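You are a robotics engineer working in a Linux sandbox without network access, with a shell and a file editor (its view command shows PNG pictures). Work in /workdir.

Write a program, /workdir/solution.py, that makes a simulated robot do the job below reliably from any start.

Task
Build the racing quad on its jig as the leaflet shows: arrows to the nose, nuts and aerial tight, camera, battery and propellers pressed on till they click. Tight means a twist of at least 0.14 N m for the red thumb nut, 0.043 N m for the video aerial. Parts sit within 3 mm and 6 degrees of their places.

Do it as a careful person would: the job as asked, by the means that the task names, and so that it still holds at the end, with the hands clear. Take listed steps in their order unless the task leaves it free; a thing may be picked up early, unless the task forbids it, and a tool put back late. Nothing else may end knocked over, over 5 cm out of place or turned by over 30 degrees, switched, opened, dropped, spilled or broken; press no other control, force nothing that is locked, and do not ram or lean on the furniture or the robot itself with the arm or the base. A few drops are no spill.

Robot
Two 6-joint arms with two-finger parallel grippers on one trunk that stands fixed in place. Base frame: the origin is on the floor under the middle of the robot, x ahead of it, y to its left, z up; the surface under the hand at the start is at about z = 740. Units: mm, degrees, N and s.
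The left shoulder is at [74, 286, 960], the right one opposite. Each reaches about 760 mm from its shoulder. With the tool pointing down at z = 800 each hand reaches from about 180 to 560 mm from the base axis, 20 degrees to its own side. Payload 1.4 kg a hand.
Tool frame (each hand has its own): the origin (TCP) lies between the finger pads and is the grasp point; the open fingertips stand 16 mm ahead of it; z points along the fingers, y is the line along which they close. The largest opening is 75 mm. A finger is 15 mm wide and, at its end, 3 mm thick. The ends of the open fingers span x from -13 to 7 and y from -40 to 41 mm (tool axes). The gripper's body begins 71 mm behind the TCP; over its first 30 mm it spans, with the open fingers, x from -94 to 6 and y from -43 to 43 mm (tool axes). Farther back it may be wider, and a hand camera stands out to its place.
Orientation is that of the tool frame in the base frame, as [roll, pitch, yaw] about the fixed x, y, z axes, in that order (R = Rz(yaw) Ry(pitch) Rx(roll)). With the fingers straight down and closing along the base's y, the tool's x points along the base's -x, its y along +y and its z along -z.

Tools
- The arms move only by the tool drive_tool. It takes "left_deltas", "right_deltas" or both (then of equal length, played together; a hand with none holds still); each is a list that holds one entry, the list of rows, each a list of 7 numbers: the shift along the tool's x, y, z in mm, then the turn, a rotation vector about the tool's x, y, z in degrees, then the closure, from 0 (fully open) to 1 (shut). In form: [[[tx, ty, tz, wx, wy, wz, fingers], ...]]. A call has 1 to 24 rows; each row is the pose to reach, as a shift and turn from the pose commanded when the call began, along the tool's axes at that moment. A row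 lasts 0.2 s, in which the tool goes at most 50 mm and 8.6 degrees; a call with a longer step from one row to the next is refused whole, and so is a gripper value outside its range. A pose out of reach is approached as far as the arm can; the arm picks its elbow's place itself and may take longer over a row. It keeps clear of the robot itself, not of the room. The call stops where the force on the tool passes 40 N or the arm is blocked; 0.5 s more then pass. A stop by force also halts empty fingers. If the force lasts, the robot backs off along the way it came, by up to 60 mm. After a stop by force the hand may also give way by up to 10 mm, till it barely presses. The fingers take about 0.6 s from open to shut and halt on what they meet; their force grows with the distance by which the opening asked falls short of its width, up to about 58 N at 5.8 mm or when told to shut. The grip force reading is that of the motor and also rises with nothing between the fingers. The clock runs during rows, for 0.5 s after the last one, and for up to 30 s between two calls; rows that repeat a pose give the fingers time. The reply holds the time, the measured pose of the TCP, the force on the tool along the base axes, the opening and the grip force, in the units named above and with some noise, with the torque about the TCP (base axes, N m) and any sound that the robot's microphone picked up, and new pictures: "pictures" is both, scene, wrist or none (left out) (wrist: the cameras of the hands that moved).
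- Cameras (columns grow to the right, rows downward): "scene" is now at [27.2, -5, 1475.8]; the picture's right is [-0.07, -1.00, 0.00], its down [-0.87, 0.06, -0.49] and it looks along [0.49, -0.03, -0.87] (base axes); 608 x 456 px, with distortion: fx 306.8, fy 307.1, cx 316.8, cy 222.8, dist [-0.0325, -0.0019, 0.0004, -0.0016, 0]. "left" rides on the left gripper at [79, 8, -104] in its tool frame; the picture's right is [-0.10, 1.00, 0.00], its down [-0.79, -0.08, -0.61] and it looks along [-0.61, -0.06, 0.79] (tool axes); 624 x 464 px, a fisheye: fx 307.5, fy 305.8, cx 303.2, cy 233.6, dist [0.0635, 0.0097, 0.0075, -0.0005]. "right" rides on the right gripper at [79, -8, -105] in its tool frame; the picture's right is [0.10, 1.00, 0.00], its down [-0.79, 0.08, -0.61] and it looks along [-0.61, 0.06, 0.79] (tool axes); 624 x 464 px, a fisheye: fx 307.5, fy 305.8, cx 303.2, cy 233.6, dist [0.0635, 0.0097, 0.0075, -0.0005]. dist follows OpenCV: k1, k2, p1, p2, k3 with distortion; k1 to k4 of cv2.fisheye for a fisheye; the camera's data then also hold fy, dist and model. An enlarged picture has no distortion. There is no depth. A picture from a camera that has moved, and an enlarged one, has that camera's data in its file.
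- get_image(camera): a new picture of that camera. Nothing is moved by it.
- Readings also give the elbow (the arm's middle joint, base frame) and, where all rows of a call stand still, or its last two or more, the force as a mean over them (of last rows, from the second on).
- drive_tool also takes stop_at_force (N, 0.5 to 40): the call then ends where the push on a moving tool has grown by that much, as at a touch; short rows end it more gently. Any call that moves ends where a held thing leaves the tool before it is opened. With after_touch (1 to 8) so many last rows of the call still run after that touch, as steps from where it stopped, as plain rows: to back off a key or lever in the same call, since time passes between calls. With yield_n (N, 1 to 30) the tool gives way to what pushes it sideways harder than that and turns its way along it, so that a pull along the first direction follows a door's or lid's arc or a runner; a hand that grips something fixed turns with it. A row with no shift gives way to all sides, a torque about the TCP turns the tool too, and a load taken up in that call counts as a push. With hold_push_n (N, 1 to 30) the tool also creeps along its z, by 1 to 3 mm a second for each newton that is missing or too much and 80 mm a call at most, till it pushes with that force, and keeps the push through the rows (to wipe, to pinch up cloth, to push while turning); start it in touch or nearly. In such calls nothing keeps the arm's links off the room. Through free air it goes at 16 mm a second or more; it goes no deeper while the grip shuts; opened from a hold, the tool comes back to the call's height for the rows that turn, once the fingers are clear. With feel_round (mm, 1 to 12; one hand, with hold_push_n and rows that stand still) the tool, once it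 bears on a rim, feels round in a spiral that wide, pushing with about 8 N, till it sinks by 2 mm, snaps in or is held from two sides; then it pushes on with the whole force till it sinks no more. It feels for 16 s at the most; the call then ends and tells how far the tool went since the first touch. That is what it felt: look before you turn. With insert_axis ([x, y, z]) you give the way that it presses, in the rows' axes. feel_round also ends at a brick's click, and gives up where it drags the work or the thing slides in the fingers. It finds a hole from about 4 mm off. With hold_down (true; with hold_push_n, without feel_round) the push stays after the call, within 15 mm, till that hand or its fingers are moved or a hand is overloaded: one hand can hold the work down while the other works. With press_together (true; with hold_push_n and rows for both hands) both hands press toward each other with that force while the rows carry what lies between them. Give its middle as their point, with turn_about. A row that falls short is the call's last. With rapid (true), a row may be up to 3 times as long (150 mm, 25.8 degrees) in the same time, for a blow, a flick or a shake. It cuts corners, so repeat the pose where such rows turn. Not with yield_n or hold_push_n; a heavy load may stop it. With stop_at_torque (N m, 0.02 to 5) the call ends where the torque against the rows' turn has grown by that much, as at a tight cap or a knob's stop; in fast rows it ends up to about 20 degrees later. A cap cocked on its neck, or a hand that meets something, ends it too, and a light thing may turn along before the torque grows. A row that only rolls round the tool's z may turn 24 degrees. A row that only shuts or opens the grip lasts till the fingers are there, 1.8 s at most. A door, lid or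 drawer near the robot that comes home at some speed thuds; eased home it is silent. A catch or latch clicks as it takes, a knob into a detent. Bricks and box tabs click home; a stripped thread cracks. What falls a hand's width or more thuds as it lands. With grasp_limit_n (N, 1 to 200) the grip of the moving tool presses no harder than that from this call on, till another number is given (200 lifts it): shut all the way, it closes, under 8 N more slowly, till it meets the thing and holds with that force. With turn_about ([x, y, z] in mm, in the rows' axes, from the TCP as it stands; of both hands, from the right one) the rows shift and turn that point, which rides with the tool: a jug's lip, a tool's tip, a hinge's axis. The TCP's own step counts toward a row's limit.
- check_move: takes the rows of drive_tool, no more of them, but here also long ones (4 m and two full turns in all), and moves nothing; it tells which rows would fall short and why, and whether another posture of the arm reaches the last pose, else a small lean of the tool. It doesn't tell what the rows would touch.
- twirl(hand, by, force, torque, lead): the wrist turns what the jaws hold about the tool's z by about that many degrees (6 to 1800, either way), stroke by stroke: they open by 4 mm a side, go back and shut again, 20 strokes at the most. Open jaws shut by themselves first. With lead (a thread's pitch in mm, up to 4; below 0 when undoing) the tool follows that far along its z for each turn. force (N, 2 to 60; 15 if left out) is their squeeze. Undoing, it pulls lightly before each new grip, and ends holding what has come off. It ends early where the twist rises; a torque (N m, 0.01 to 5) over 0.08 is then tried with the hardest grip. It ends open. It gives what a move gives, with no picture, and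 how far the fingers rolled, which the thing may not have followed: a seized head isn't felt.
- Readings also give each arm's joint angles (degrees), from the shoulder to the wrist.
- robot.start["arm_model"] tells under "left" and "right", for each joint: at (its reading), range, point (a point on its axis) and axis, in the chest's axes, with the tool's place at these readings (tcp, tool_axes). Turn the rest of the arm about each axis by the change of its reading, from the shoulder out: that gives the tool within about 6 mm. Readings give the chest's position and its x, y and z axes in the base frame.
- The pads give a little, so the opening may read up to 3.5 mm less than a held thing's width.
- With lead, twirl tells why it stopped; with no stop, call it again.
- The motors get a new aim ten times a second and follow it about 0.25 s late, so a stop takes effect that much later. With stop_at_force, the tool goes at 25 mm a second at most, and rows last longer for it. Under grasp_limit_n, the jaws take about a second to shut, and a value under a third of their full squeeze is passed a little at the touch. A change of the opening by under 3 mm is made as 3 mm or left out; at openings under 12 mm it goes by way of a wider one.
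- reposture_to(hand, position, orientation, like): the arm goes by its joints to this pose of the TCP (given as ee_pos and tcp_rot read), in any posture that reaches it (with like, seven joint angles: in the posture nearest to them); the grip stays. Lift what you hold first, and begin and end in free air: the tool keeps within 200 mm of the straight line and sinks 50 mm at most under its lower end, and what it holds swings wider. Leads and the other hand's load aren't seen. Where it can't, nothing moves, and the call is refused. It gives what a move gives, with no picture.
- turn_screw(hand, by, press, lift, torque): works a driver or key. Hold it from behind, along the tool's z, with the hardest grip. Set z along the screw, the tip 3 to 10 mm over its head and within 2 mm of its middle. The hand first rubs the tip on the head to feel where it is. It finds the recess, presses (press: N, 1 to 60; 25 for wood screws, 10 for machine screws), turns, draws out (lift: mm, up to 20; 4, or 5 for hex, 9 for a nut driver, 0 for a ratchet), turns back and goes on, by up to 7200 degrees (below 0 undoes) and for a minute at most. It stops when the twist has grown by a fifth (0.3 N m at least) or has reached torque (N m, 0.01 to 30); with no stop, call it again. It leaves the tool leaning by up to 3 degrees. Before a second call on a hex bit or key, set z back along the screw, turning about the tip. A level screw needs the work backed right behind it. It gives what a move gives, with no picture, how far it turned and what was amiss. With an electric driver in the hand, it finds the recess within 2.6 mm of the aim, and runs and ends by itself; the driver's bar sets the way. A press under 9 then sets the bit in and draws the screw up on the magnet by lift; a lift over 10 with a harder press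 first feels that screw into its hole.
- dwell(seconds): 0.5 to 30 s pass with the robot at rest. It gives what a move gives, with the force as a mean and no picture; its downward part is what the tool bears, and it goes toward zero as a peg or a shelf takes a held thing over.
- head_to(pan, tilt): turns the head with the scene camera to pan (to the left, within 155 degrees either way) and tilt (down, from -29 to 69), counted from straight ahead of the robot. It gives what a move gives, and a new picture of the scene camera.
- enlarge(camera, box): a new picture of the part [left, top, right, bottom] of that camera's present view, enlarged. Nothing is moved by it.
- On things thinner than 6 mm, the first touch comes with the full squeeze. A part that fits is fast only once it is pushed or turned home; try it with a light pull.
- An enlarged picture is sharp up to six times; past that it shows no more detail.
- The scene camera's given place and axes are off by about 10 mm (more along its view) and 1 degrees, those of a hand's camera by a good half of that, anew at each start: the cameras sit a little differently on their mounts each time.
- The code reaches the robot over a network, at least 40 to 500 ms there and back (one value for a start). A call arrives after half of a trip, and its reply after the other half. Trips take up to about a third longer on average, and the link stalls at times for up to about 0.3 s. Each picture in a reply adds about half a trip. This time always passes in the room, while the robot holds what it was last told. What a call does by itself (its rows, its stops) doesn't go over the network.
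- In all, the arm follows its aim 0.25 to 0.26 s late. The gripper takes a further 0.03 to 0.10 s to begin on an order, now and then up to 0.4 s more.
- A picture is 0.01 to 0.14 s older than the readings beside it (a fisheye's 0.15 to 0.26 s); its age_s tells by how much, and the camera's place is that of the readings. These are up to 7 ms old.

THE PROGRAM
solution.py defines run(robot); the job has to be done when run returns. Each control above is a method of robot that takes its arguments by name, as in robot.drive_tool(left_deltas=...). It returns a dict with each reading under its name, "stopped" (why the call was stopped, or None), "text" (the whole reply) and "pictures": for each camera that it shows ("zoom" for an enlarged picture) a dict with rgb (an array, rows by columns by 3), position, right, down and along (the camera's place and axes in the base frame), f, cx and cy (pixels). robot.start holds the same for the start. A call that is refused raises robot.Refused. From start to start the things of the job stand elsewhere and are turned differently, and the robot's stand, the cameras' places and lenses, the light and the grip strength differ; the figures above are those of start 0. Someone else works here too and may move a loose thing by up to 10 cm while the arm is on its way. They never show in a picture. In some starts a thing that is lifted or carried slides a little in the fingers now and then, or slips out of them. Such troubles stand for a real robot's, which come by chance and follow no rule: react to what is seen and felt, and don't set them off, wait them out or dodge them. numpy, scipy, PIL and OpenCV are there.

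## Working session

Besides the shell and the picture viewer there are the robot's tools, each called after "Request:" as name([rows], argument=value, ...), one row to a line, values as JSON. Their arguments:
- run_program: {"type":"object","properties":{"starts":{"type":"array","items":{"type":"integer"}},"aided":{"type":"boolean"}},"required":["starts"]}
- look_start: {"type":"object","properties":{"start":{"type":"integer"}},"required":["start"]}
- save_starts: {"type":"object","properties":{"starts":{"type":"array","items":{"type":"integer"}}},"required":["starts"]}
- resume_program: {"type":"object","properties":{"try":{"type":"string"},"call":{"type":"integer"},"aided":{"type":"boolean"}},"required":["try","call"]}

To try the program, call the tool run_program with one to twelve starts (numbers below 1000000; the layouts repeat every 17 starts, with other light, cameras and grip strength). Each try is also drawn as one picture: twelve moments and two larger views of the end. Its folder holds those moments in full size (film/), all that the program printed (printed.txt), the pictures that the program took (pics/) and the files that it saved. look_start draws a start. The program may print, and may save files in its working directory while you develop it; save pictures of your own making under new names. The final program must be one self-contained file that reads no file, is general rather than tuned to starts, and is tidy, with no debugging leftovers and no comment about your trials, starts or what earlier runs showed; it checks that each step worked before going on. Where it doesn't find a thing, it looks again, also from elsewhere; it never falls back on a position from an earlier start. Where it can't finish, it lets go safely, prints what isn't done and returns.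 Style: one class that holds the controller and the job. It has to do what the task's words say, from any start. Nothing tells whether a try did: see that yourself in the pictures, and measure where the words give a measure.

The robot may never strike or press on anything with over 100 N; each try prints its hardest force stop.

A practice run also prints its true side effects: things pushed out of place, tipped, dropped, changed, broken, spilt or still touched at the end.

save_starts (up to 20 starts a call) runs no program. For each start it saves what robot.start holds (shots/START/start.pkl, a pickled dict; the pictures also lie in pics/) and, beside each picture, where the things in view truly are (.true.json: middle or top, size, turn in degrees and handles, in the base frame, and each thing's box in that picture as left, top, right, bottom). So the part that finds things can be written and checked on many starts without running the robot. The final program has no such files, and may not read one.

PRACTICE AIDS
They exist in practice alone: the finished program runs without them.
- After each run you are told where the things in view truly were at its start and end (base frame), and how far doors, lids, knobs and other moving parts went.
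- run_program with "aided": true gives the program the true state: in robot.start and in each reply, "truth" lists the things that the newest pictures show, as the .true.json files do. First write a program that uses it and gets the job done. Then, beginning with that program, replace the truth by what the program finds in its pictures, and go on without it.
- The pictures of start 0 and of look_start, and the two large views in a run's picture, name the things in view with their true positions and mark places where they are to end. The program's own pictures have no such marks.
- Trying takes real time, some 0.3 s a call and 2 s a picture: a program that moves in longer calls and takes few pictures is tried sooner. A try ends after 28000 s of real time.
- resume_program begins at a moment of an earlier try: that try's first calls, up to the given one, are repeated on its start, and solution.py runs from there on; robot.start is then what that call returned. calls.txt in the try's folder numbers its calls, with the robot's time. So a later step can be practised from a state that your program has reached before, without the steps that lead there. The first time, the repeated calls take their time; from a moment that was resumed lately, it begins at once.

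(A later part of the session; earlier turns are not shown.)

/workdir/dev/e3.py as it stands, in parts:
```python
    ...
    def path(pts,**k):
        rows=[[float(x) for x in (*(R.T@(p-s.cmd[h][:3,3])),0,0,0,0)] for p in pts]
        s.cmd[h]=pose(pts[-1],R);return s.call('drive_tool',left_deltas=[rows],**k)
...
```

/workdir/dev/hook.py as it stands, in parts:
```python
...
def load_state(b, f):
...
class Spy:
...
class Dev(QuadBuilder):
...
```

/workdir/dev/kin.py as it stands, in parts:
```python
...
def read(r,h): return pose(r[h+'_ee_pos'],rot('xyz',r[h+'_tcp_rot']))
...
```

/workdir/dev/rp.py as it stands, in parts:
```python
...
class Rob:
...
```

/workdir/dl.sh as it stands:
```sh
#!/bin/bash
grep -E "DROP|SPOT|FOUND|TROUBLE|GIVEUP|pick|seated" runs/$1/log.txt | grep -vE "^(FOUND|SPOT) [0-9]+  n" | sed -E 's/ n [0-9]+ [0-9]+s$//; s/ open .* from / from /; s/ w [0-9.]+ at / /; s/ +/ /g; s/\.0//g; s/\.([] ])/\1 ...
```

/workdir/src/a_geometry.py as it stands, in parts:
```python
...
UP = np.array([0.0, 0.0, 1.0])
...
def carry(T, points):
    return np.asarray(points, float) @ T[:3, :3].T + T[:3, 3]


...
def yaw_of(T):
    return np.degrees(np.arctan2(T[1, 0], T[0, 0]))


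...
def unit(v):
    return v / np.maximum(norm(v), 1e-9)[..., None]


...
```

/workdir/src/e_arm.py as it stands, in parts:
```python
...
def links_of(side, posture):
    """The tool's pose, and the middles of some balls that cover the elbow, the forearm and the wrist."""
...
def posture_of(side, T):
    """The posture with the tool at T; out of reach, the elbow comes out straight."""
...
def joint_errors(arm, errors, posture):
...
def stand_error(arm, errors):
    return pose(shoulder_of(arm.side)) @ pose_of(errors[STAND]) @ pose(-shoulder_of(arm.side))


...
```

```bash
cd /workdir; grep -n "pick camera" runs/034_start28/log.txt | head; grep -n "blocked" runs/034_start28/log.txt | head -20; ls runs/034_start28/*.png
```

```text
290: pick camera left cost 44.0 stop w 27.8 at [ 4.  9. 28.] pitch 43 43 open 43.8 39.8 stroke 0.0 from [551. 489. 750.] to [304.  63. 750.]
299: pick camera left cost 44.5 stop w 27.8 at [ 4. 11. 26.] pitch -30 -30 open 43.8 34.3 stroke 0.0 from [551. 489. 750.] to [299.  63. 750.]
322: pick camera left cost 46.0 stop w 27.8 at [ 4. 11. 26.] pitch -30 -30 open 43.8 34.3 stroke 0.0 from [551. 489. 750.] to [299.  63. 750.]
336: pick camera left cost 48.1 stop w 27.8 at [ 4. 11. 26.] pitch -30 -30 open 43.8 34.3 stroke 0.0 from [551. 489. 750.] to [299.  63. 750.]
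350: pick camera left cost 50.2 stop w 27.8 at [ 4. 11. 26.] pitch -30 -30 open 43.8 34.3 stroke 0.0 from [551. 489. 750.] to [299.  63. 750.]
364: pick camera left cost 52.3 stop w 27.8 at [ 4. 11. 26.] pitch -30 -30 open 43.8 34.3 stroke 0.0 from [551. 489. 750.] to [299.  63. 750.]
378: pick camera left cost 45.8 stop w 27.8 at [ 4.  9. 28.] pitch 43 43 open 43.8 39.8 stroke 0.0 from [551. 489. 750.] to [304.  63. 750.]
391: pick camera left cost 54.4 stop w 27.8 at [ 4. 11. 26.] pitch -30 -30 open 43.8 34.3 stroke 0.0 from [551. 489. 750.] to [299.  63. 750.]
416: pick camera left cost 56.6 stop w 26.3 at [ 6. 11. 13.] pitch 30 30 open 42.3 42.3 stroke 0.0 from [551. 489. 750.] to [286.  78. 750.]
429: pick camera left cost 16.4 stop w 27.8 at [ 4. -0. 32.] pitch 4 0 open 43.8 43.8 stroke 0.0 from [531. 488. 741.] to [303.  80. 740.]
292:  217 drive l n10  [523.7 487.9 822.7] F [-0. -0.  1.] o 44.0 g 0.0 stopped in row 4 (left hand): the arm was blocked; the commanded pose is now the measured one the left forearm leant on something, up to 12 N stops so far: 1 stopped in row 4 (left hand): the arm was blocked; the commanded pose is now the measured one
293:TROUBLE the left arm was stopped: stopped in row 4 (left hand): the arm was blocked; the commanded pose is now the measured one
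314:  240 drive l n17  [517.8 491.  780.4] F [-1. -0.  1.] o 44.0 g 0.0 stopped in row 17 (left hand): the arm was blocked (forearm on something outside); the commanded pose is now the measured one the left forearm leant on something, up to 41 N hardest press of base, trunk or arm so far: 40 N stops so far: 2 stopped in row 17 (left hand): the arm was blocked (forearm on something outside); the commanded pose is now the measured one
315:TROUBLE the left arm was stopped: stopped in row 17 (left hand): the arm was blocked (forearm on something outside); the commanded pose is now the measured one
328:  258 drive l n15  [529.  493.1 830.6] F [0. 0. 1.] o 44.0 g 0.1 stopped in row 2 (left hand): the arm was blocked (forearm on something outside); the commanded pose is now the measured one the left forearm leant on something, up to 45 N hardest press of base, trunk or arm so far: 44 N stops so far: 3 stopped in row 2 (left hand): the arm was blocked (forearm on something outside); the commanded pose is now the measured one
329:TROUBLE the left arm was stopped: stopped in row 2 (left hand): the arm was blocked (forearm on something outside); the commanded pose is now the measured one
342:  276 drive l n15  [526.9 493.1 819.6] F [-0. -0.  0.] o 44.0 g 0.0 stopped in row 6 (left hand): the arm was blocked (forearm on something outside); the commanded pose is now the measured one the left forearm leant on something, up to 44 N hardest press of base, trunk or arm so far: 44 N stops so far: 4 stopped in row 6 (left hand): the arm was blocked (forearm on something outside); the commanded pose is now the measured one
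343:TROUBLE the left arm was stopped: stopped in row 6 (left hand): the arm was blocked (forearm on something outside); the commanded pose is now the measured one
356:  294 drive l n15  [528.7 494.3 830.1] F [-0. -1. -0.] o 44.0 g 0.0 stopped in row 2 (left hand): the arm was blocked (forearm on something outside); the commanded pose is now the measured one the left forearm leant on something, up to 43 N hardest press of base, trunk or arm so far: 44 N stops so far: 5 stopped in row 2 (left hand): the arm was blocked (forearm on something outside); the commanded pose is now the measured one
357:TROUBLE the left arm was stopped: stopped in row 2 (left hand): the arm was blocked (forearm on something outside); the commanded pose is now the measured one
370:  312 drive l n15  [528.9 492.7 829.4] F [-0. -1.  1.] o 44.0 g 0.0 stopped in row 3 (left hand): the arm was blocked (forearm on something outside); the commanded pose is now the measured one the left forearm leant on something, up to 43 N hardest press of base, trunk or arm so far: 44 N stops so far: 6 stopped in row 3 (left hand): the arm was blocked (forearm on something outside); the commanded pose is now the measured one
371:TROUBLE the left arm was stopped: stopped in row 3 (left hand): the arm was blocked (forearm on something outside); the commanded pose is now the measured one
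449:  404 drive l n15  [524.6 493.  812. ] F [-0. -1.  0.] o 44.0 g 0.1 stopped in row 11 (left hand): the arm was blocked (forearm on something outside); the commanded pose is now the measured one the left forearm leant on something, up to 42 N hardest press of base, trunk or arm so far: 44 N stops so far: 7 stopped in row 11 (left hand): the arm was blocked (forearm on something outside); the commanded pose is now the measured one
450:TROUBLE the left arm was stopped: stopped in row 11 (left hand): the arm was blocked (forearm on something outside); the commanded pose is now the measured one
runs/034_start28/film.png
```

View /workdir/runs/034_start28/film.png

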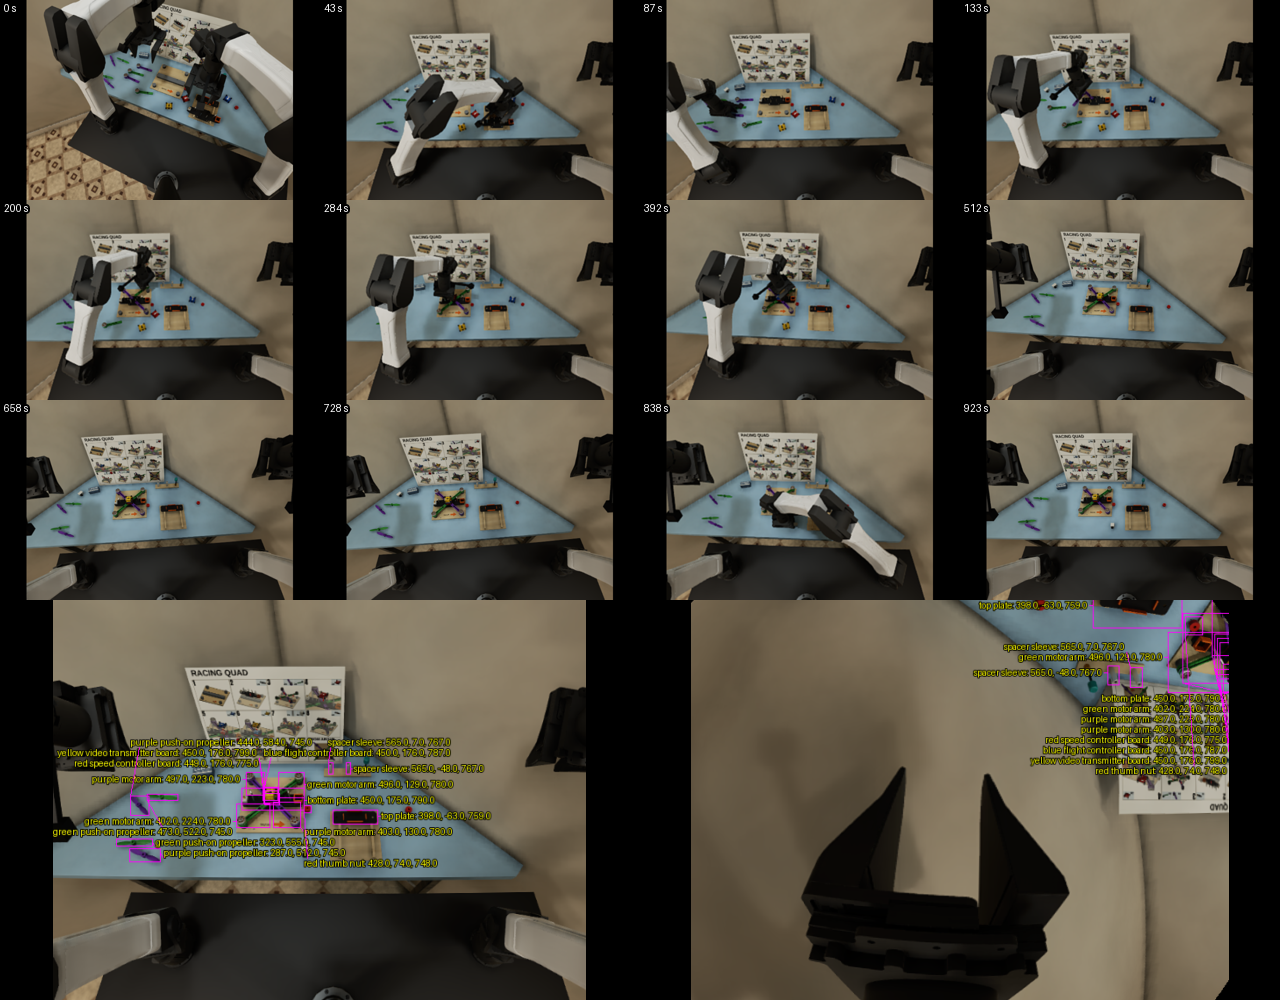

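```bash
cd /workdir; grep -h -E "leant|blocked" runs/03[0-4]_*/log.txt | grep -v TROUBLE | sed -E 's/stopped in row.*(the left|the right) (forearm|upper|wrist|hand|elbow)/\1 \2/' | cut -c1-200 | head -5; grep -c -E "leant" runs/0[2-3]*/log.txt | grep -v ":0"; for r in 17 18 29; do echo == $r; grep -n -E "leant|blocked" runs/034_start$r/log.txt | grep -v TROUBLE | cut -c1-260; done
```

```text
  1048 drive r n24  [ 272.3 -336.1  962.3] F [-0.  1.  1.] o 35.6 g 0.1 the right forearm leant on something, up to 12 N stops so far: 1 stopped in row 11 (right hand): the arm was blocked; the comman
  1070 drive r n6  [ 247.3 -424.4  859. ] F [0. 0. 1.] o 74.6 g 0.1 the right forearm leant on something, up to 23 N stops so far: 2 stopped in row 5 (right hand): the arm was blocked; the commanded p
  1129 drive r n11  [ 261.3 -379.8  878.5] F [-1.  0.  1.] o 74.9 g 0.0  the right forearm leant on something, up to 4 N stops so far: 2
  1131 drive r n4  [ 258.6 -389.4  861.6] F [-1.  0.  0.] o 74.9 g 0.1 the right forearm leant on something, up to 12 N stops so far: 3 stopped in row 4 (right hand): the arm was blocked; the commande
  1170 drive r n8  [ 288.9 -343.2  815.8] F [1. 1. 2.] o 35.6 g 0.0  the right forearm leant on something, up to 5 N stops so far: 3
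runs/028_start20/log.txt:2
runs/033_start26/log.txt:11
runs/034_start17/log.txt:3
runs/034_start18/log.txt:6
runs/034_start28/log.txt:37
== 17
1135:  801 drive l n17  [554.1 -76.3 809.7] F [-5.  4.  4.] o 12.2 g 39.6 stopped in row 12 (left hand): the arm was blocked; the commanded pose is now the measured one heard: snap stops so far: 1 stopped in row 12 (left hand): the arm was blocked; the command
1142:  805 drive l n22  [574.8 225.1 819. ] F [ 6. -0. -1.] o 47.2 g 0.0  the left forearm leant on something, up to 4 N stops so far: 1
1143:  806 drive l n10  [575.3 226.5 803.3] F [ 1. -1.  1.] o 47.2 g 0.1  the left forearm leant on something, up to 6 N stops so far: 1
1146:  808 drive l n15  [577.1 219.7 805.2] F [-5.  0. -0.] o 47.2 g 0.0 stopped in row 3 (left hand): the arm was blocked; the commanded pose is now the measured one the left forearm leant on something, up to 12 N stops so far: 2 stopped in row 3 (left hand):
== 18
432:  346 drive l n13  [593.  339.2 854. ] F [ 2.  1. -0.] o 42.1 g 0.1 stopped in row 13 (left hand): the arm was blocked; the commanded pose is now the measured one the left forearm leant on something, up to 18 N stops so far: 1 stopped in row 13 (left hand)
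1820:  1370 drive l n11  [382.1 450.4 830.4] F [-1.  0.  0.] o 29.5 g 0.1 stopped in row 11 (left hand): the arm was blocked; the commanded pose is now the measured one the left forearm leant on something, up to 11 N stops so far: 2 stopped in row 11 (left han
1822:  1371 drive l n5  [377.  447.3 868.2] F [ 0.  1. -1.] o 29.5 g 0.1  the left forearm leant on something, up to 8 N stops so far: 2
1828:  1383 drive l n11  [378.1 452.2 819.6] F [-0. -1.  1.] o 29.5 g 0.1  the left forearm leant on something, up to 7 N stops so far: 2
1829:  1384 drive l n10  [381.4 454.6 805.2] F [-0. -1.  1.] o 29.5 g 0.0  the left forearm leant on something, up to 16 N stops so far: 2
1832:  1386 drive l n15  [377.  454.9 761.4] F [ 2.  0. -1.] o 29.5 g 0.1 stopped in row 15 (left hand): the arm was blocked; the commanded pose is now the measured one the left forearm leant on something, up to 26 N stops so far: 3 stopped in row 15 (left han
== 29
```

```bash
cd /workdir; cat dev/rp.py | head -50; cat dev/t33.py; head -5 runs/034_start28/calls.txt; sed -n 215,219p runs/034_start28/calls.txt | cut -c1-400; cat runs/034_start28/printed.txt | tail -22 | cut -c1-200
```

```text
# replay of saved looks
import sys,os,glob
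os.environ['OMP_NUM_THREADS']='1';os.environ['OPENBLAS_NUM_THREADS']='1'
for _f in sorted(glob.glob('/workdir/src/*.py'))+['/workdir/dev/hook.py']: exec(compile(open(_f).read(),_f,'exec'))
def LOG(*a): print(' '.join(' '.join(map(str,a)).split()))
def picture(run,n):
    C=[l.split() for l in open(f'/workdir/runs/{run}/calls.txt')];k=sum(c[3].startswith('enlarge') and int(c[0])>n for c in C if c[0].isdigit())
    f=sorted(glob.glob(f'/workdir/runs/{run}/pics/*_zoom.json'),key=lambda s:int(s.split('/')[-1].split('_')[0]))[-1-k][:-5];p=json.load(open(f+'.json'));p={k:np.array(v) if isinstance(v,list) else v for k,v in p.items()};p['rgb']=cv2.imread(f+'.png')[...,::-1].copy();return p
class Rob:
    Refused=KeyError
    def __init__(s,run): s.run=run;s.start=pickle.load(open(f'/workdir/runs/{run}/start.pkl','rb'))
    def enlarge(s,**k): return dict(pictures=dict(zoom=picture(s.run,s.n)))
_B={}
def builder(run,n):
    if 'b' not in _B: _B['b']=Dev(Spy(Rob(run)))
    b=_B['b'];b.robot.r=Rob(run);b.robot.r.n=n;b.robot.n=n-1
    side,points,a,k=load_state(b,f'/workdir/runs/{run}/look{n}.pkl');arm=[x for x in b.arms if x.side==side][0]
    b.__dict__.setdefault('moves',1)
    for t in b.scene:
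        t.__dict__.setdefault('sought',0)
    return b,arm,points,a,k
def looks(run): return sorted(int(f.split('look')[-1][:-4]) for f in glob.glob(f'/workdir/runs/{run}/look*.pkl'))
def replay(run,n):
    b,arm,points,a,k=builder(run,n)
    try: v=b.look(arm,points,*a,**k)
    except Trouble as e: print('TROUBLE',e);v=None
    return b,arm,v
def resid(view,things,scene,sc=2):
    im=cv2.resize((np.clip(view.rgb/255,0,1)**.6*255).astype('u1'),None,fx=sc,fy=sc,interpolation=cv2.INTER_CUBIC)
    for t in things:
        s=visible_edges(view,t,scene,500)
        if len(s.points)<4: continue
        find_edges(s,5);m=misses(s)[0];uv=(pixels(view,carry(t.T,s.points))+.5)*sc-.5
        for p,n,d,k in zip(uv,s.normal,m,s.match):
            q=p+n*d*sc*6
            if k>.25: cv2.line(im,tuple((p*16).astype(int)),tuple((q*16).astype(int)),(0,255,0),1,cv2.LINE_AA,4)
            cv2.circle(im,tuple((p*16).astype(int)),20,(255,255,0) if k>.25 else (255,0,255),-1,cv2.LINE_AA,4)
    return im
os.chdir('/workdir/v')
if __name__=='__main__':
    for n in map(int,sys.argv[2:]) if sys.argv[2:] else looks(sys.argv[1]): replay(sys.argv[1],n)
# offline: chain of plans from a saved state
exec(open('/workdir/dev/rp.py').read().split('if __name__')[0])
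run,k=sys.argv[1:3]
b=Dev(Spy(Rob(run)));load_state(b,f'/workdir/runs/{run}/state{k}.pkl')
for t in b.scene:
    if t.loose: settle(t,raised(t.T,max(0,TABLE_Z-carry(t.T,t.form.corners)[:,2].min())),t.spread)
seats=[s for s in next(st for st in b.steps if any(s.part is None for s in st)) if s.part is None]
P = lambda T: round(np.degrees(np.arctan2(-T[2, 0], -T[2, 2])))
for i in range(5):
    t0=time.time()
    try: m=b.plan(seats)
    except Trouble as e: print(e);break
    if m.grasp is None: print('drag',m.shift);settle(m.part,shifted(m.part.T,m.shift),m.part.spread);continue
    print(m.part.name,m.arm.side,'%.1f'%m.cost,m.final,'rough' if m.grasp.rough else '',m.grasp.T[:3,3],P(m.start@m.grasp.T),P(m.goal@m.grasp.T),'tilt',round(tilt_of(m.start)),round(tilt_of(m.goal)),m.goal[:3,3],'%.0fs'%(time.time()-t0),flush=True)
    if m.final: break
    settle(m.part,m.goal,m.part.spread)
1 1.9 s drive_tool
2 4.9 s drive_tool
3 6.3 s head_to
4 6.5 s enlarge
5 6.6 s enlarge
215 432.9 s enlarge
216 438.9 s drive_tool
217 440.3 s drive_tool
218 441.9 s drive_tool
219 444.9 s drive_tool
Looking again: the blue board does not lie as expected.
Looking again: the left arm was stopped: stopped in row 4 (left hand): the arm was blocked; the commanded pose is now the measured one.
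Looking again: the left arm was stopped: stopped in row 17 (left hand): the arm was blocked (forearm on something outside); the commanded pose is now the measured one.
Looking again: the left arm was stopped: stopped in row 2 (left hand): the arm was blocked (forearm on something outside); the commanded pose is now the measured one.
Looking again: the left arm was stopped: stopped in row 6 (left hand): the arm was blocked (forearm on something outside); the commanded pose is now the measured one.
Looking again: the left arm was stopped: stopped in row 2 (left hand): the arm was blocked (forearm on something outside); the commanded pose is now the measured one.
Looking again: the left arm was stopped: stopped in row 3 (left hand): the arm was blocked (forearm on something outside); the commanded pose is now the measured one.
Looking again: the camera does not lie as expected.
Looking again: the fingers did not get round the camera.
Looking again: the camera does not lie as expected.
Looking again: the fingers did not get round the camera.
Looking again: the left arm was stopped: stopped in row 11 (left hand): the arm was blocked (forearm on something outside); the commanded pose is now the measured one.
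Looking again: the camera does not lie as expected.
Looking again: the camera slipped in the fingers.
Stopped: the camera slipped in the fingers. Not done: camera, sleeve, sleeve, top plate, nut, nut, aerial, green propeller, purple propeller, green propeller, purple propeller, battery
```

```bash
cd /workdir; cat > dev/t40.py <<'E'
exec(open('/workdir/dev/rp.py').read().split('if __name__')[0])
import re
def info(b,arm):
    p=posture_of(arm.side,arm.read); p=p+joint_errors(arm,arm.errors,p)
    T,balls=links_of(arm.side,p); S=stand_error(arm,arm.errors); balls=carry(S,balls)
    b0=links_of(arm.side,posture_of(arm.side,arm.read))[1]
    out=[]
    for middle,normal,hw in b.walls:
        d=(middle-balls)@normal; d0=(middle-b0)@normal; lat=np.abs((middle - balls) @ unit(np.cross(UP, normal)))-hw
        if np.maximum(d,lat).min()<110: out.append(f'{"leaf" if hw<1e3 else "wall"} n{normal.round(2)*100} d{d.round()} d0{d0.round()}'+(f' lat{lat.round()}' if hw<1e3 else ''))
    return p,out
if __name__=='__main__':
  for run in sys.argv[1:]:
    b=Dev(Spy(Rob(run)))
    for l in open(f'/workdir/runs/{run}/log.txt'):
        m=re.match(r'  (\d+) drive (.).*leant on something, up to (\d+) N',l)
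        if m and os.path.exists(f'/workdir/runs/{run}/prep{m[1]}.pkl'):
            load_state(b,f'/workdir/runs/{run}/prep{m[1]}.pkl');arm=b.arms[m[2]=='r']
            p,o=info(b,arm);print(run,m[1],m[3],'N',p.round(),*o)
    J=b.jig.T; print('walls in jig frame',[(round(float((mi-J[:3,3])@n)),round(float(np.degrees(np.arctan2(n[1],n[0]))-yaw_of(J)),1)) for mi,n,h in b.walls])
E
python dev/t40.py 034_start28 034_start18 034_start17 033_start26 028_start20 2>&1 | tail -40
```

```text
034_start28 217 12 N [ 31.  45.  84.  33. -39. -61.] wall n[69. 72. -0.] d[339. 228. 117.  48.] d0[346. 235. 125.  55.]
034_start28 240 41 N [ 37.  53.  86.  34. -28. 108.] wall n[69. 72. -0.] d[311. 208. 106.  47.] d0[317. 215. 113.  52.]
034_start28 258 45 N [ 36.  46.  86.  36. -28. 109.] wall n[69. 72. -0.] d[330. 221. 111.  47.] d0[336. 227. 118.  53.]
034_start28 276 44 N [ 36.  47.  87.  34. -28. 109.] wall n[69. 72. -0.] d[327. 220. 112.  49.] d0[333. 226. 119.  54.]
034_start28 294 43 N [ 36.  46.  86.  36. -28. 110.] wall n[69. 72. -0.] d[330. 221. 111.  48.] d0[336. 227. 118.  53.]
034_start28 312 43 N [ 36.  47.  86.  36. -29. 109.] wall n[69. 72. -0.] d[329. 220. 110.  47.] d0[335. 226. 117.  53.]
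034_start28 404 42 N [ 36.  48.  87.  34. -28. 109.] wall n[69. 72. -0.] d[324. 218. 111.  49.] d0[331. 224. 118.  54.]
walls in jig frame [(355, 135.1), (351, 45.2), (146, 90.0)]
034_start18 346 18 N [  9.  51.  62.  55. -26. -64.] wall n[70. 72. -0.] d[301. 201. 102.  50.] d0[310. 211. 112.  55.]
034_start18 1370 11 N [27. 40. 87. 64. -1.  8.] wall n[70. 72. -0.] d[302. 192.  82.  49.] d0[313. 203.  94.  52.]
034_start18 1386 26 N [28. 47. 92. 51. -2.  8.] wall n[70. 72. -0.] d[279. 181.  83.  49.] d0[289. 192.  94.  52.]
walls in jig frame [(358, 135.0), (357, 45.0), (146, 90.1)]
034_start17 808 12 N [ -1.  69.  40.  74. -10.  93.] wall n[71. 71. -0.] d[252. 165.  78.  45.] d0[263. 175.  87.  53.] leaf n[ 94.   1. -34.] d[391. 270. 148.  78.] d0[402. 280. 159.  87.] lat[78. 74. 71. 70.]
walls in jig frame [(351, 134.9), (357, 45.0), (143, 90.2)]
033_start26 1048 12 N [-12.  12. 101.  82.   4.  -0.] wall n[ 72. -69.  -0.] d[286. 180.  75.  50.] d0[289. 183.  77.  53.]
033_start26 1070 23 N [-23.   9. 125.  53.  -0.  55.] wall n[ 72. -69.  -0.] d[290. 188.  87.  49.] d0[293. 191.  90.  53.]
033_start26 1131 12 N [-15.  15. 120.  57.  -4.  23.] wall n[ 72. -69.  -0.] d[269. 174.  79.  49.] d0[273. 177.  82.  53.]
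033_start26 1559 32 N [ 21.  24. 118.  41.   0. -14.] wall n[69. 72. -0.] d[275. 184.  93.  49.] d0[277. 187.  98.  53.]
033_start26 1674 12 N [-20.   8. 123.  53.  19. -29.] wall n[ 72. -69.  -0.] d[298. 194.  91.  49.] d0[301. 197.  94.  53.]
walls in jig frame [(355, 135.2), (356, 45.2), (145, 90.1)]
Traceback (most recent call last):
  File "/workdir/dev/t40.py", line 20, in <module>
    J=b.jig.T; print('walls in jig frame',[(round(float((mi-J[:3,3])@n)),round(float(np.degrees(np.arctan2(n[1],n[0]))-yaw_of(J)),1)) for mi,n,h in b.walls])
      ^^^^^^^
AttributeError: 'NoneType' object has no attribute 'T'
```

```bash
cd /workdir; ./dl.sh 034_start18 170 | tail -75; 
```

```text
 pick camera right cost 3.4 final [ 6 -0 32] pitch 32 32 from [326 97 740] to [520 -39 765]
 OK
 pick sleeve right cost 9.9 final [-7 0 42] pitch 40 40 from [ 637 -186 746] to [520 -14 765]
 OK
 pick sleeve right cost 16.2 final [-7 0 42] pitch 40 40 from [ 636 -131 746] to [517 90 765]
 OK
 pick top plate right cost 8.9 final [-8 0 16] pitch 46 46 from [ 470 -203 754] to [519 38 807]
 OK
 pick nut left cost 5.2 final [-3 0 22] pitch 12 12 from [345 -8 740] to [518 90 809]
 OK
 pick nut right cost 13.4 final [ 7 -0 22] pitch 40 40 from [ 555 -115 740] to [519 -14 809]
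 OK
 pick aerial right cost 22.6 stop [-7 0 68] pitch 40 40 from [ 638 -241 746] to [344 -56 740]
 pick aerial left cost 0.9 final [-4 0 69] pitch 12 12 from [345 -55 740] to [518 116 777]
 OK
 pick green propeller left cost 5.9 final [-2 0 18] pitch 0 0 from [463 357 740] to [446 113 786]
TROUBLE the green propeller did not go on
FOUND 986 grpr[345 80 745] s0.82 m1.77
 pick green propeller left cost 6 final [ 2 -0 18] pitch 0 0 from [345 80 740] to [444 111 786]
TROUBLE the green propeller did not go on
FOUND 1036 grpr[344 80 745] s0.80 m1.73
 pick green propeller left cost 6.3 final [-3 0 19] pitch 12 12 from [344 80 740] to [444 111 786]
TROUBLE the green propeller did not go on
FOUND 1086 grpr[345 79 745] s0.81 m1.75
 pick green propeller left cost 6.3 final [ 3 -0 19] pitch 12 12 from [345 79 740] to [444 111 786]
TROUBLE the green propeller did not go on
FOUND 1136 grpr[344 78 745] s0.82 m1.76
 pick purple propeller left cost 6.4 final [-5 1 19] pitch 32 32 from [384 340 740] to [592 112 785]
 OK
 pick green propeller left cost 7 final [-5 0 19] pitch 22 22 from [344 78 740] to [444 111 786]
TROUBLE the green propeller did not go on
FOUND 1211 grpr[344 79 745] s0.82 m1.76
 pick green propeller left cost 7 final [ 5 -0 19] pitch 22 22 from [344 79 740] to [444 111 786]
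TROUBLE the green propeller did not go on
FOUND 1261 grpr[344 81 745] s0.81 m1.74
 pick green propeller left cost 7 final [-2 0 18] pitch 0 0 from [344 81 740] to [444 111 786]
TROUBLE the green propeller did not go on
FOUND 1315 grpr[344 80 745] s0.78 m1.71
 pick green propeller left cost 7 final [ 2 -0 18] pitch 0 0 from [344 80 740] to [444 111 786]
TROUBLE the green propeller did not go on
FOUND 1369 grpr[346 80 745] s0.83 m1.75
 pick purple propeller left cost 7 final [-1 0 19] pitch -12 -12 from [371 442 740] to [445 -36 786]
TROUBLE the left arm was stopped: stopped in row 11 (left hand): the arm was blocked; the commanded pose is now the measured one
 pick purple propeller left cost 7 final [ 1 0 19] pitch -12 -12 from [371 442 740] to [445 -36 786]
TROUBLE the left arm was stopped: stopped in row 15 (left hand): the arm was blocked; the commanded pose is now the measured one
 pick green propeller left cost 7.3 final [-3 1 19] pitch 12 12 from [346 80 740] to [444 111 786]
TROUBLE the green propeller did not go on
FOUND 1448 grpr[344 79 745] s0.82 m1.75
 pick green propeller left cost 7.3 final [ 3 -1 19] pitch 12 12 from [344 79 740] to [444 111 786]
TROUBLE the green propeller did not go on
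FOUND 1504 grpr[343 78 745] s0.82 m1.76
 pick green propeller left cost 7.3 final [-3 -1 19] pitch 12 12 from [343 78 740] to [444 111 786]
TROUBLE the green propeller did not go on
FOUND 1560 grpr[345 77 745] s0.81 m1.74
 pick green propeller left cost 7.3 final [ 3 1 19] pitch 12 12 from [345 77 740] to [444 111 786]
TROUBLE the green propeller did not go on
FOUND 1610 grpr[345 78 745] s0.84 m1.77
 pick purple propeller left cost 7.4 final [-2 -0 18] pitch 0 0 from [371 443 740] to [445 -36 786]
 OK
 pick green propeller left cost 7.9 final [-5 1 19] pitch 22 21 from [347 75 740] to [448 114 786]
 OK
 pick green propeller left cost 34.5 stop [ 2 0 19] pitch -22 -22 from [544 415 739] to [344 79 740]
 pick green propeller right cost 19.3 final [-6 -3 17] pitch 46 46 from [345 79 740] to [593 -36 786]
TROUBLE the green propeller has slid too far in the fingers
FOUND 1703 grpr[342 77 745] s0.82 m1.77
 pick green propeller right cost 21.4 final [ 6 3 17] pitch 46 46 from [342 77 740] to [593 -36 786]
TROUBLE the green propeller has slid too far in the fingers
FOUND 1731 grpr[344 80 745] s0.97 m1.91
 pick green propeller left cost 20.7 final [-6 -2 18] pitch 40 40 from [344 80 740] to [593 -36 786]
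FOUND 1771 grpr[341 74 745] s0.95 m1.92
 pick green propeller right cost 21.3 final [-6 -3 17] pitch 46 46 from [341 74 740] to [593 -36 786]
 OK
 pick battery left cost 20.7 stop [-0 -5 29] pitch 22 22 from [615 264 740] to [344 -41 740]
 pick battery left cost 2.1 final [ 5 -0 29] pitch 22 22 from [345 -42 740] to [519 39 809]
 OK
```

```bash
cd /workdir; ./dl.sh 034_start29 150 | tail -36; ./dl.sh 034_start17 150 | grep -B1 -A1 -E "TROUBLE"
```

```text
SPOT 354 nu[442 -78 747] s0.73 m1.47
TROUBLE the nut does not lie as expected
 pick nut right cost 4.4 final [ 5 -0 23] pitch 22 22 from [442 -78 740] to [410 23 808]
 OK
 pick nut right cost 13.1 final [-7 0 22] pitch 40 40 from [ 468 -299 740] to [408 127 808]
 OK
 pick aerial right cost 10.1 final [-8 0 67] pitch 46 46 from [ 531 -202 747] to [407 153 776]
 OK
 pick purple propeller left cost 0.4 final [-2 0 18] pitch 0 0 from [346 453 740] to [479 152 785]
 OK
 pick green propeller left cost 1.6 final [-5 0 19] pitch 22 22 from [379 396 740] to [485 2 785]
 OK
 pick green propeller left cost 0.1 final [-2 0 18] pitch 0 0 from [305 424 740] to [333 146 785]
TROUBLE the green propeller did not go on
FOUND 934 grpr[290 234 745] s0.77 m1.51
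 pick green propeller left cost 0.1 final [ 2 -0 18] pitch 0 0 from [290 234 740] to [333 146 785]
TROUBLE the green propeller did not go on
FOUND 984 grpr[290 235 745] s0.76 m1.48
SPOT 986 grpr[290 235 745] s0.90 m1.83
 pick green propeller left cost 0.5 final [-3 0 19] pitch 12 12 from [290 235 740] to [333 146 785]
TROUBLE the green propeller did not go on
FOUND 1038 grpr[292 235 745] s0.73 m1.46
SPOT 1040 grpr[292 236 745] s0.94 m1.86
 pick green propeller left cost 0.5 final [ 3 -0 19] pitch 12 12 from [292 236 740] to [333 146 785]
TROUBLE the green propeller did not go on
FOUND 1090 grpr[292 238 745] s0.77 m1.50
SPOT 1092 grpr[292 237 745] s0.95 m1.90
 pick purple propeller left cost 1 final [-2 -0 18] pitch 0 1 from [234 477 740] to [337 -1 785]
TROUBLE the purple propeller could not be lined up
FOUND 1122 pupr[262 -37 745] s0.94 m1.66
 pick purple propeller left cost 0.3 final [ 1 0 19] pitch -12 -11 from [262 -37 740] to [337 -1 785]
 OK
 pick green propeller left cost 1 final [-2 0 18] pitch 0 0 from [292 237 740] to [338 151 785]
 OK
 pick battery left cost 0 final [ 3 -0 28] pitch 0 0 from [498 293 740] to [409 75 809]
 OK
 pick camera left cost 19.5 stop [ 4 10 27] pitch -39 51 from [307 24 750] to [306 -78 740]
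TROUBLE the camera has slid too far in the fingers
FOUND 241 ca[308 -96 753] s10 m1.81
--
 pick purple propeller left cost 7.8 final [ 1 0 19] pitch -12 -11 from [335 367 740] to [418 -66 785]
TROUBLE the purple propeller could not be lined up
FOUND 761 pupr[324 53 745] s0.97 m1.92
--
 pick battery left cost 17.3 stop [ 1 -0 28] pitch -12 -12 from [583 232 740] to [324 -51 740]
TROUBLE the left arm was stopped: stopped in row 3 (left hand): the arm was blocked; the commanded pose is now the measured one
 pick battery left cost 18.6 stop [-0 -5 29] pitch 22 22 from [583 232 740] to [324 -51 740]
```

```bash
cd /workdir; awk '/pick green propeller/{c++} c==1' runs/034_start18/log.txt | cut -c1-210 | head -44
```

```text
 pick green propeller left cost 5.9 final w 14 at [-2.  0. 18.] pitch 0 0 open 30.0 30.0 stroke 0.0 from [463. 357. 740.] to [446. 113. 786.]
  935 drive l n15  [470.9 356.9 818.2] F [ 2.  1. -0.] o 30.6 g 0.1  stops so far: 1
  936 drive l n10  [472.3 358.7 800.1] F [0. 0. 0.] o 30.6 g 0.0  stops so far: 1
   miss [ 1.6 -1.6 -0.6] [ 0.3 -0.3  0.2] r406
  937 LOOK f438 0.1s tip [-0.  -2.3 -0.   0.1 -0.1  0.2] grpr84 grpr75 pupr78 ba77
  938 drive l n15  [470.6 359.4 761.1] F [-1. -1.  0.] o 30.6 g 0.0  stops so far: 1
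   miss [ 0.1 -0.3 -0. ] [ 0.2 -0.3  0. ] r406
  939 LOOK f638 0.3s tip [-0.2 -0.4  0.3  0.   0.1  0.1] grpr65 pupr23
  940 drive l n1 grasp_lim=45.0 [469.7 357.7 761.6] F [-2. -0.  0.] o 13.0 g 36.9  stops so far: 1
  941 drive l n5  [468.2 354.5 800.1] F [-1. -1. -0.] o 13.0 g 37.4  stops so far: 1
  942 drive l n13  [450.6  97.4 851.4] F [-3.  2.  0.] o 13.0 g 37.6  stops so far: 1
  943 drive l n10  [449.8  97.3 823.2] F [-1. -0. -0.] o 13.0 g 37.9  stops so far: 1
   miss [ 1.1  1.1 -0.2] [-0.2 -0.3 -0. ] r428
  944 LOOK f562 1.1s tip [ 0.7 -0.2  0.6  0.1 -0.2 -0.1] ji79 tr100 topl51 bopl48 grar9 blbo0 yebo15 grpr66 ae73 sl97 puar71 puar67 grip [-0.4  0.  -0.4 -0.  -1.4 -0. ] 
  945 drive l n11  [447.6  99.  821.3] F [-0. -1.  0.] o 13.0 g 37.8  stops so far: 1
   miss [-0.4  0.4 -0.5] [-0.2 -0.2  0.1] r428
  946 LOOK f569 1.2s tip [ 0.  -0.3  0.1  0.1 -0.1 -0. ] ji75 topl50 bopl47 grar14 blbo4 yebo28 grpr71 ae75 sl97 puar69 puar68 rebo28 grip [-0.2  0.   0.1 -0.   0.3 -0.1] 
  947 drive l n15  [448.7  99.8 812. ] F [ 0. -0.  2.] o 13.0 g 38.1  stops so far: 1
  948 LOOK f539 1.0s tip [ 0.1  0.1  0.5  0.1 -0.   0.1] ji85 topl57 bopl50 grar11 blbo4 yebo29 grpr65 ae79 sl95 puar70 puar64 rebo29 grip [-0.  -0.   0.1  0.   0.4  0. ] 
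 at [ 0.1  0.7  7.3  0.1 -0.  -0.2]
  949 drive l n16  [448.2  98.9 812.6] F [ 0. -0.  4.] o 13.0 g 37.8  stops so far: 1
  950 LOOK f539 1.1s tip [ 0.1  0.2  0.4  0.  -0.  -0. ] ji79 topl51 bopl46 grar14 blbo6 yebo37 grpr65 ae84 sl92 puar69 puar65 rebo34 grip [ 0.   0.  -0.1 -0.  -0.1 -0. ] 
 at [ 0.7 -0.2  8.1  0.2 -0.4 -0.1]
  951 drive l n16  [446.8 100.  812.9] F [1. 0. 5.] o 13.0 g 37.6  stops so far: 1
  952 LOOK f539 1.0s tip [ 0.1  0.2  0.3  0.  -0.   0. ] ji87 topl58 bopl45 grar14 blbo0 yebo33 grpr68 ae78 sl95 puar69 puar66 rebo37 grip [ 0.  -0.  -0.   0.   0.1  0. ] 
 at [-1.7 -0.1  8.2  0.1 -0.1 -0.1]
  953 drive l n16  [450.   96.8 812.7] F [ 0. -0.  6.] o 13.0 g 37.4  stops so far: 1
  954 LOOK f539 1.0s tip [ 0.  -0.3  0.3  0.1 -0.1  0.1] ji78 topl53 bopl48 grar22 blbo2 yebo24 grpr67 ae80 sl93 puar69 puar65 rebo38 grip [-0.1  0.  -0.  -0.   0.  -0. ] 
 at [ 3.1 -0.2  8.3  0.3 -0.3 -0.1]
  955 drive l n16  [447.6  98.6 812.5] F [ 0. -0.  6.] o 13.0 g 37.8  stops so far: 1
  956 LOOK f539 1.0s tip [ 0.1  0.1  0.1  0.  -0.  -0. ] ji82 topl48 bopl49 grar12 blbo2 yebo29 grpr67 ae81 sl92 puar68 puar62 rebo30 grip [ 0.1  0.  -0.  -0.  -0.1  0. ] 
 at [ 0.1 -0.5  8.3  0.2 -0.3 -0.1]
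  957 drive l n16  [449.3  97.8 812.8] F [-2.  1.  5.] o 13.0 g 37.8  stops so far: 1
  958 LOOK f539 1.0s tip [ 0.1  0.   0.2  0.  -0.   0. ] ji79 topl54 bopl44 grar11 blbo2 yebo32 grpr66 ae78 sl100 puar69 puar67 rebo35 grip [ 0.1  0.   0.1  0.1 -0.1 -0. ] 
 at [ 1.3  0.5  8.2  0.2 -0.4 -0.1]
  959 drive l n16  [448.7  97.7 812.8] F [ 1. -1.  5.] o 13.0 g 37.8  stops so far: 1
  960 LOOK f539 1.0s tip [ 0.1  0.2  0.2  0.  -0.  -0. ] ji84 topl55 bopl48 grar8 blbo4 yebo33 grpr68 ae77 sl88 puar69 puar64 rebo33 grip [-0.1 -0.  -0.  -0.   0.  -0. ] 
 at [ 1.3 -0.3  8.2  0.3 -0.5 -0.1]
  961 drive l n16  [447.9  99.5 812.7] F [ 1. -1.  5.] o 13.0 g 38.0  stops so far: 1
  962 LOOK f539 0.9s tip [ 0.1 -0.2  0.2  0.1 -0.1  0. ] ji77 topl57 bopl49 grar14 blbo0 yebo35 grpr64 ae78 sl100 puar70 puar64 rebo20 grip [-0.  -0.   0.   0.   0.1  0. ] 
 at [-0.3  0.2  8.1  0.2 -0.3 -0.1]
  963 drive l n16  [448.3  96.8 812.8] F [ 2. -1.  6.] o 13.0 g 37.2  stops so far: 1
  964 LOOK f539 1.0s tip [ 0.3  0.1  0.2  0.  -0.1 -0. ] ji81 topl51 bopl46 grar15 blbo2 yebo18 grpr69 ae74 sl96 puar71 puar65 rebo28 grip [-0.   0.  -0.1 -0.  -0.  -0. ] 
 at [ 1.8 -1.   8.2  0.3 -0.5 -0.1]
```

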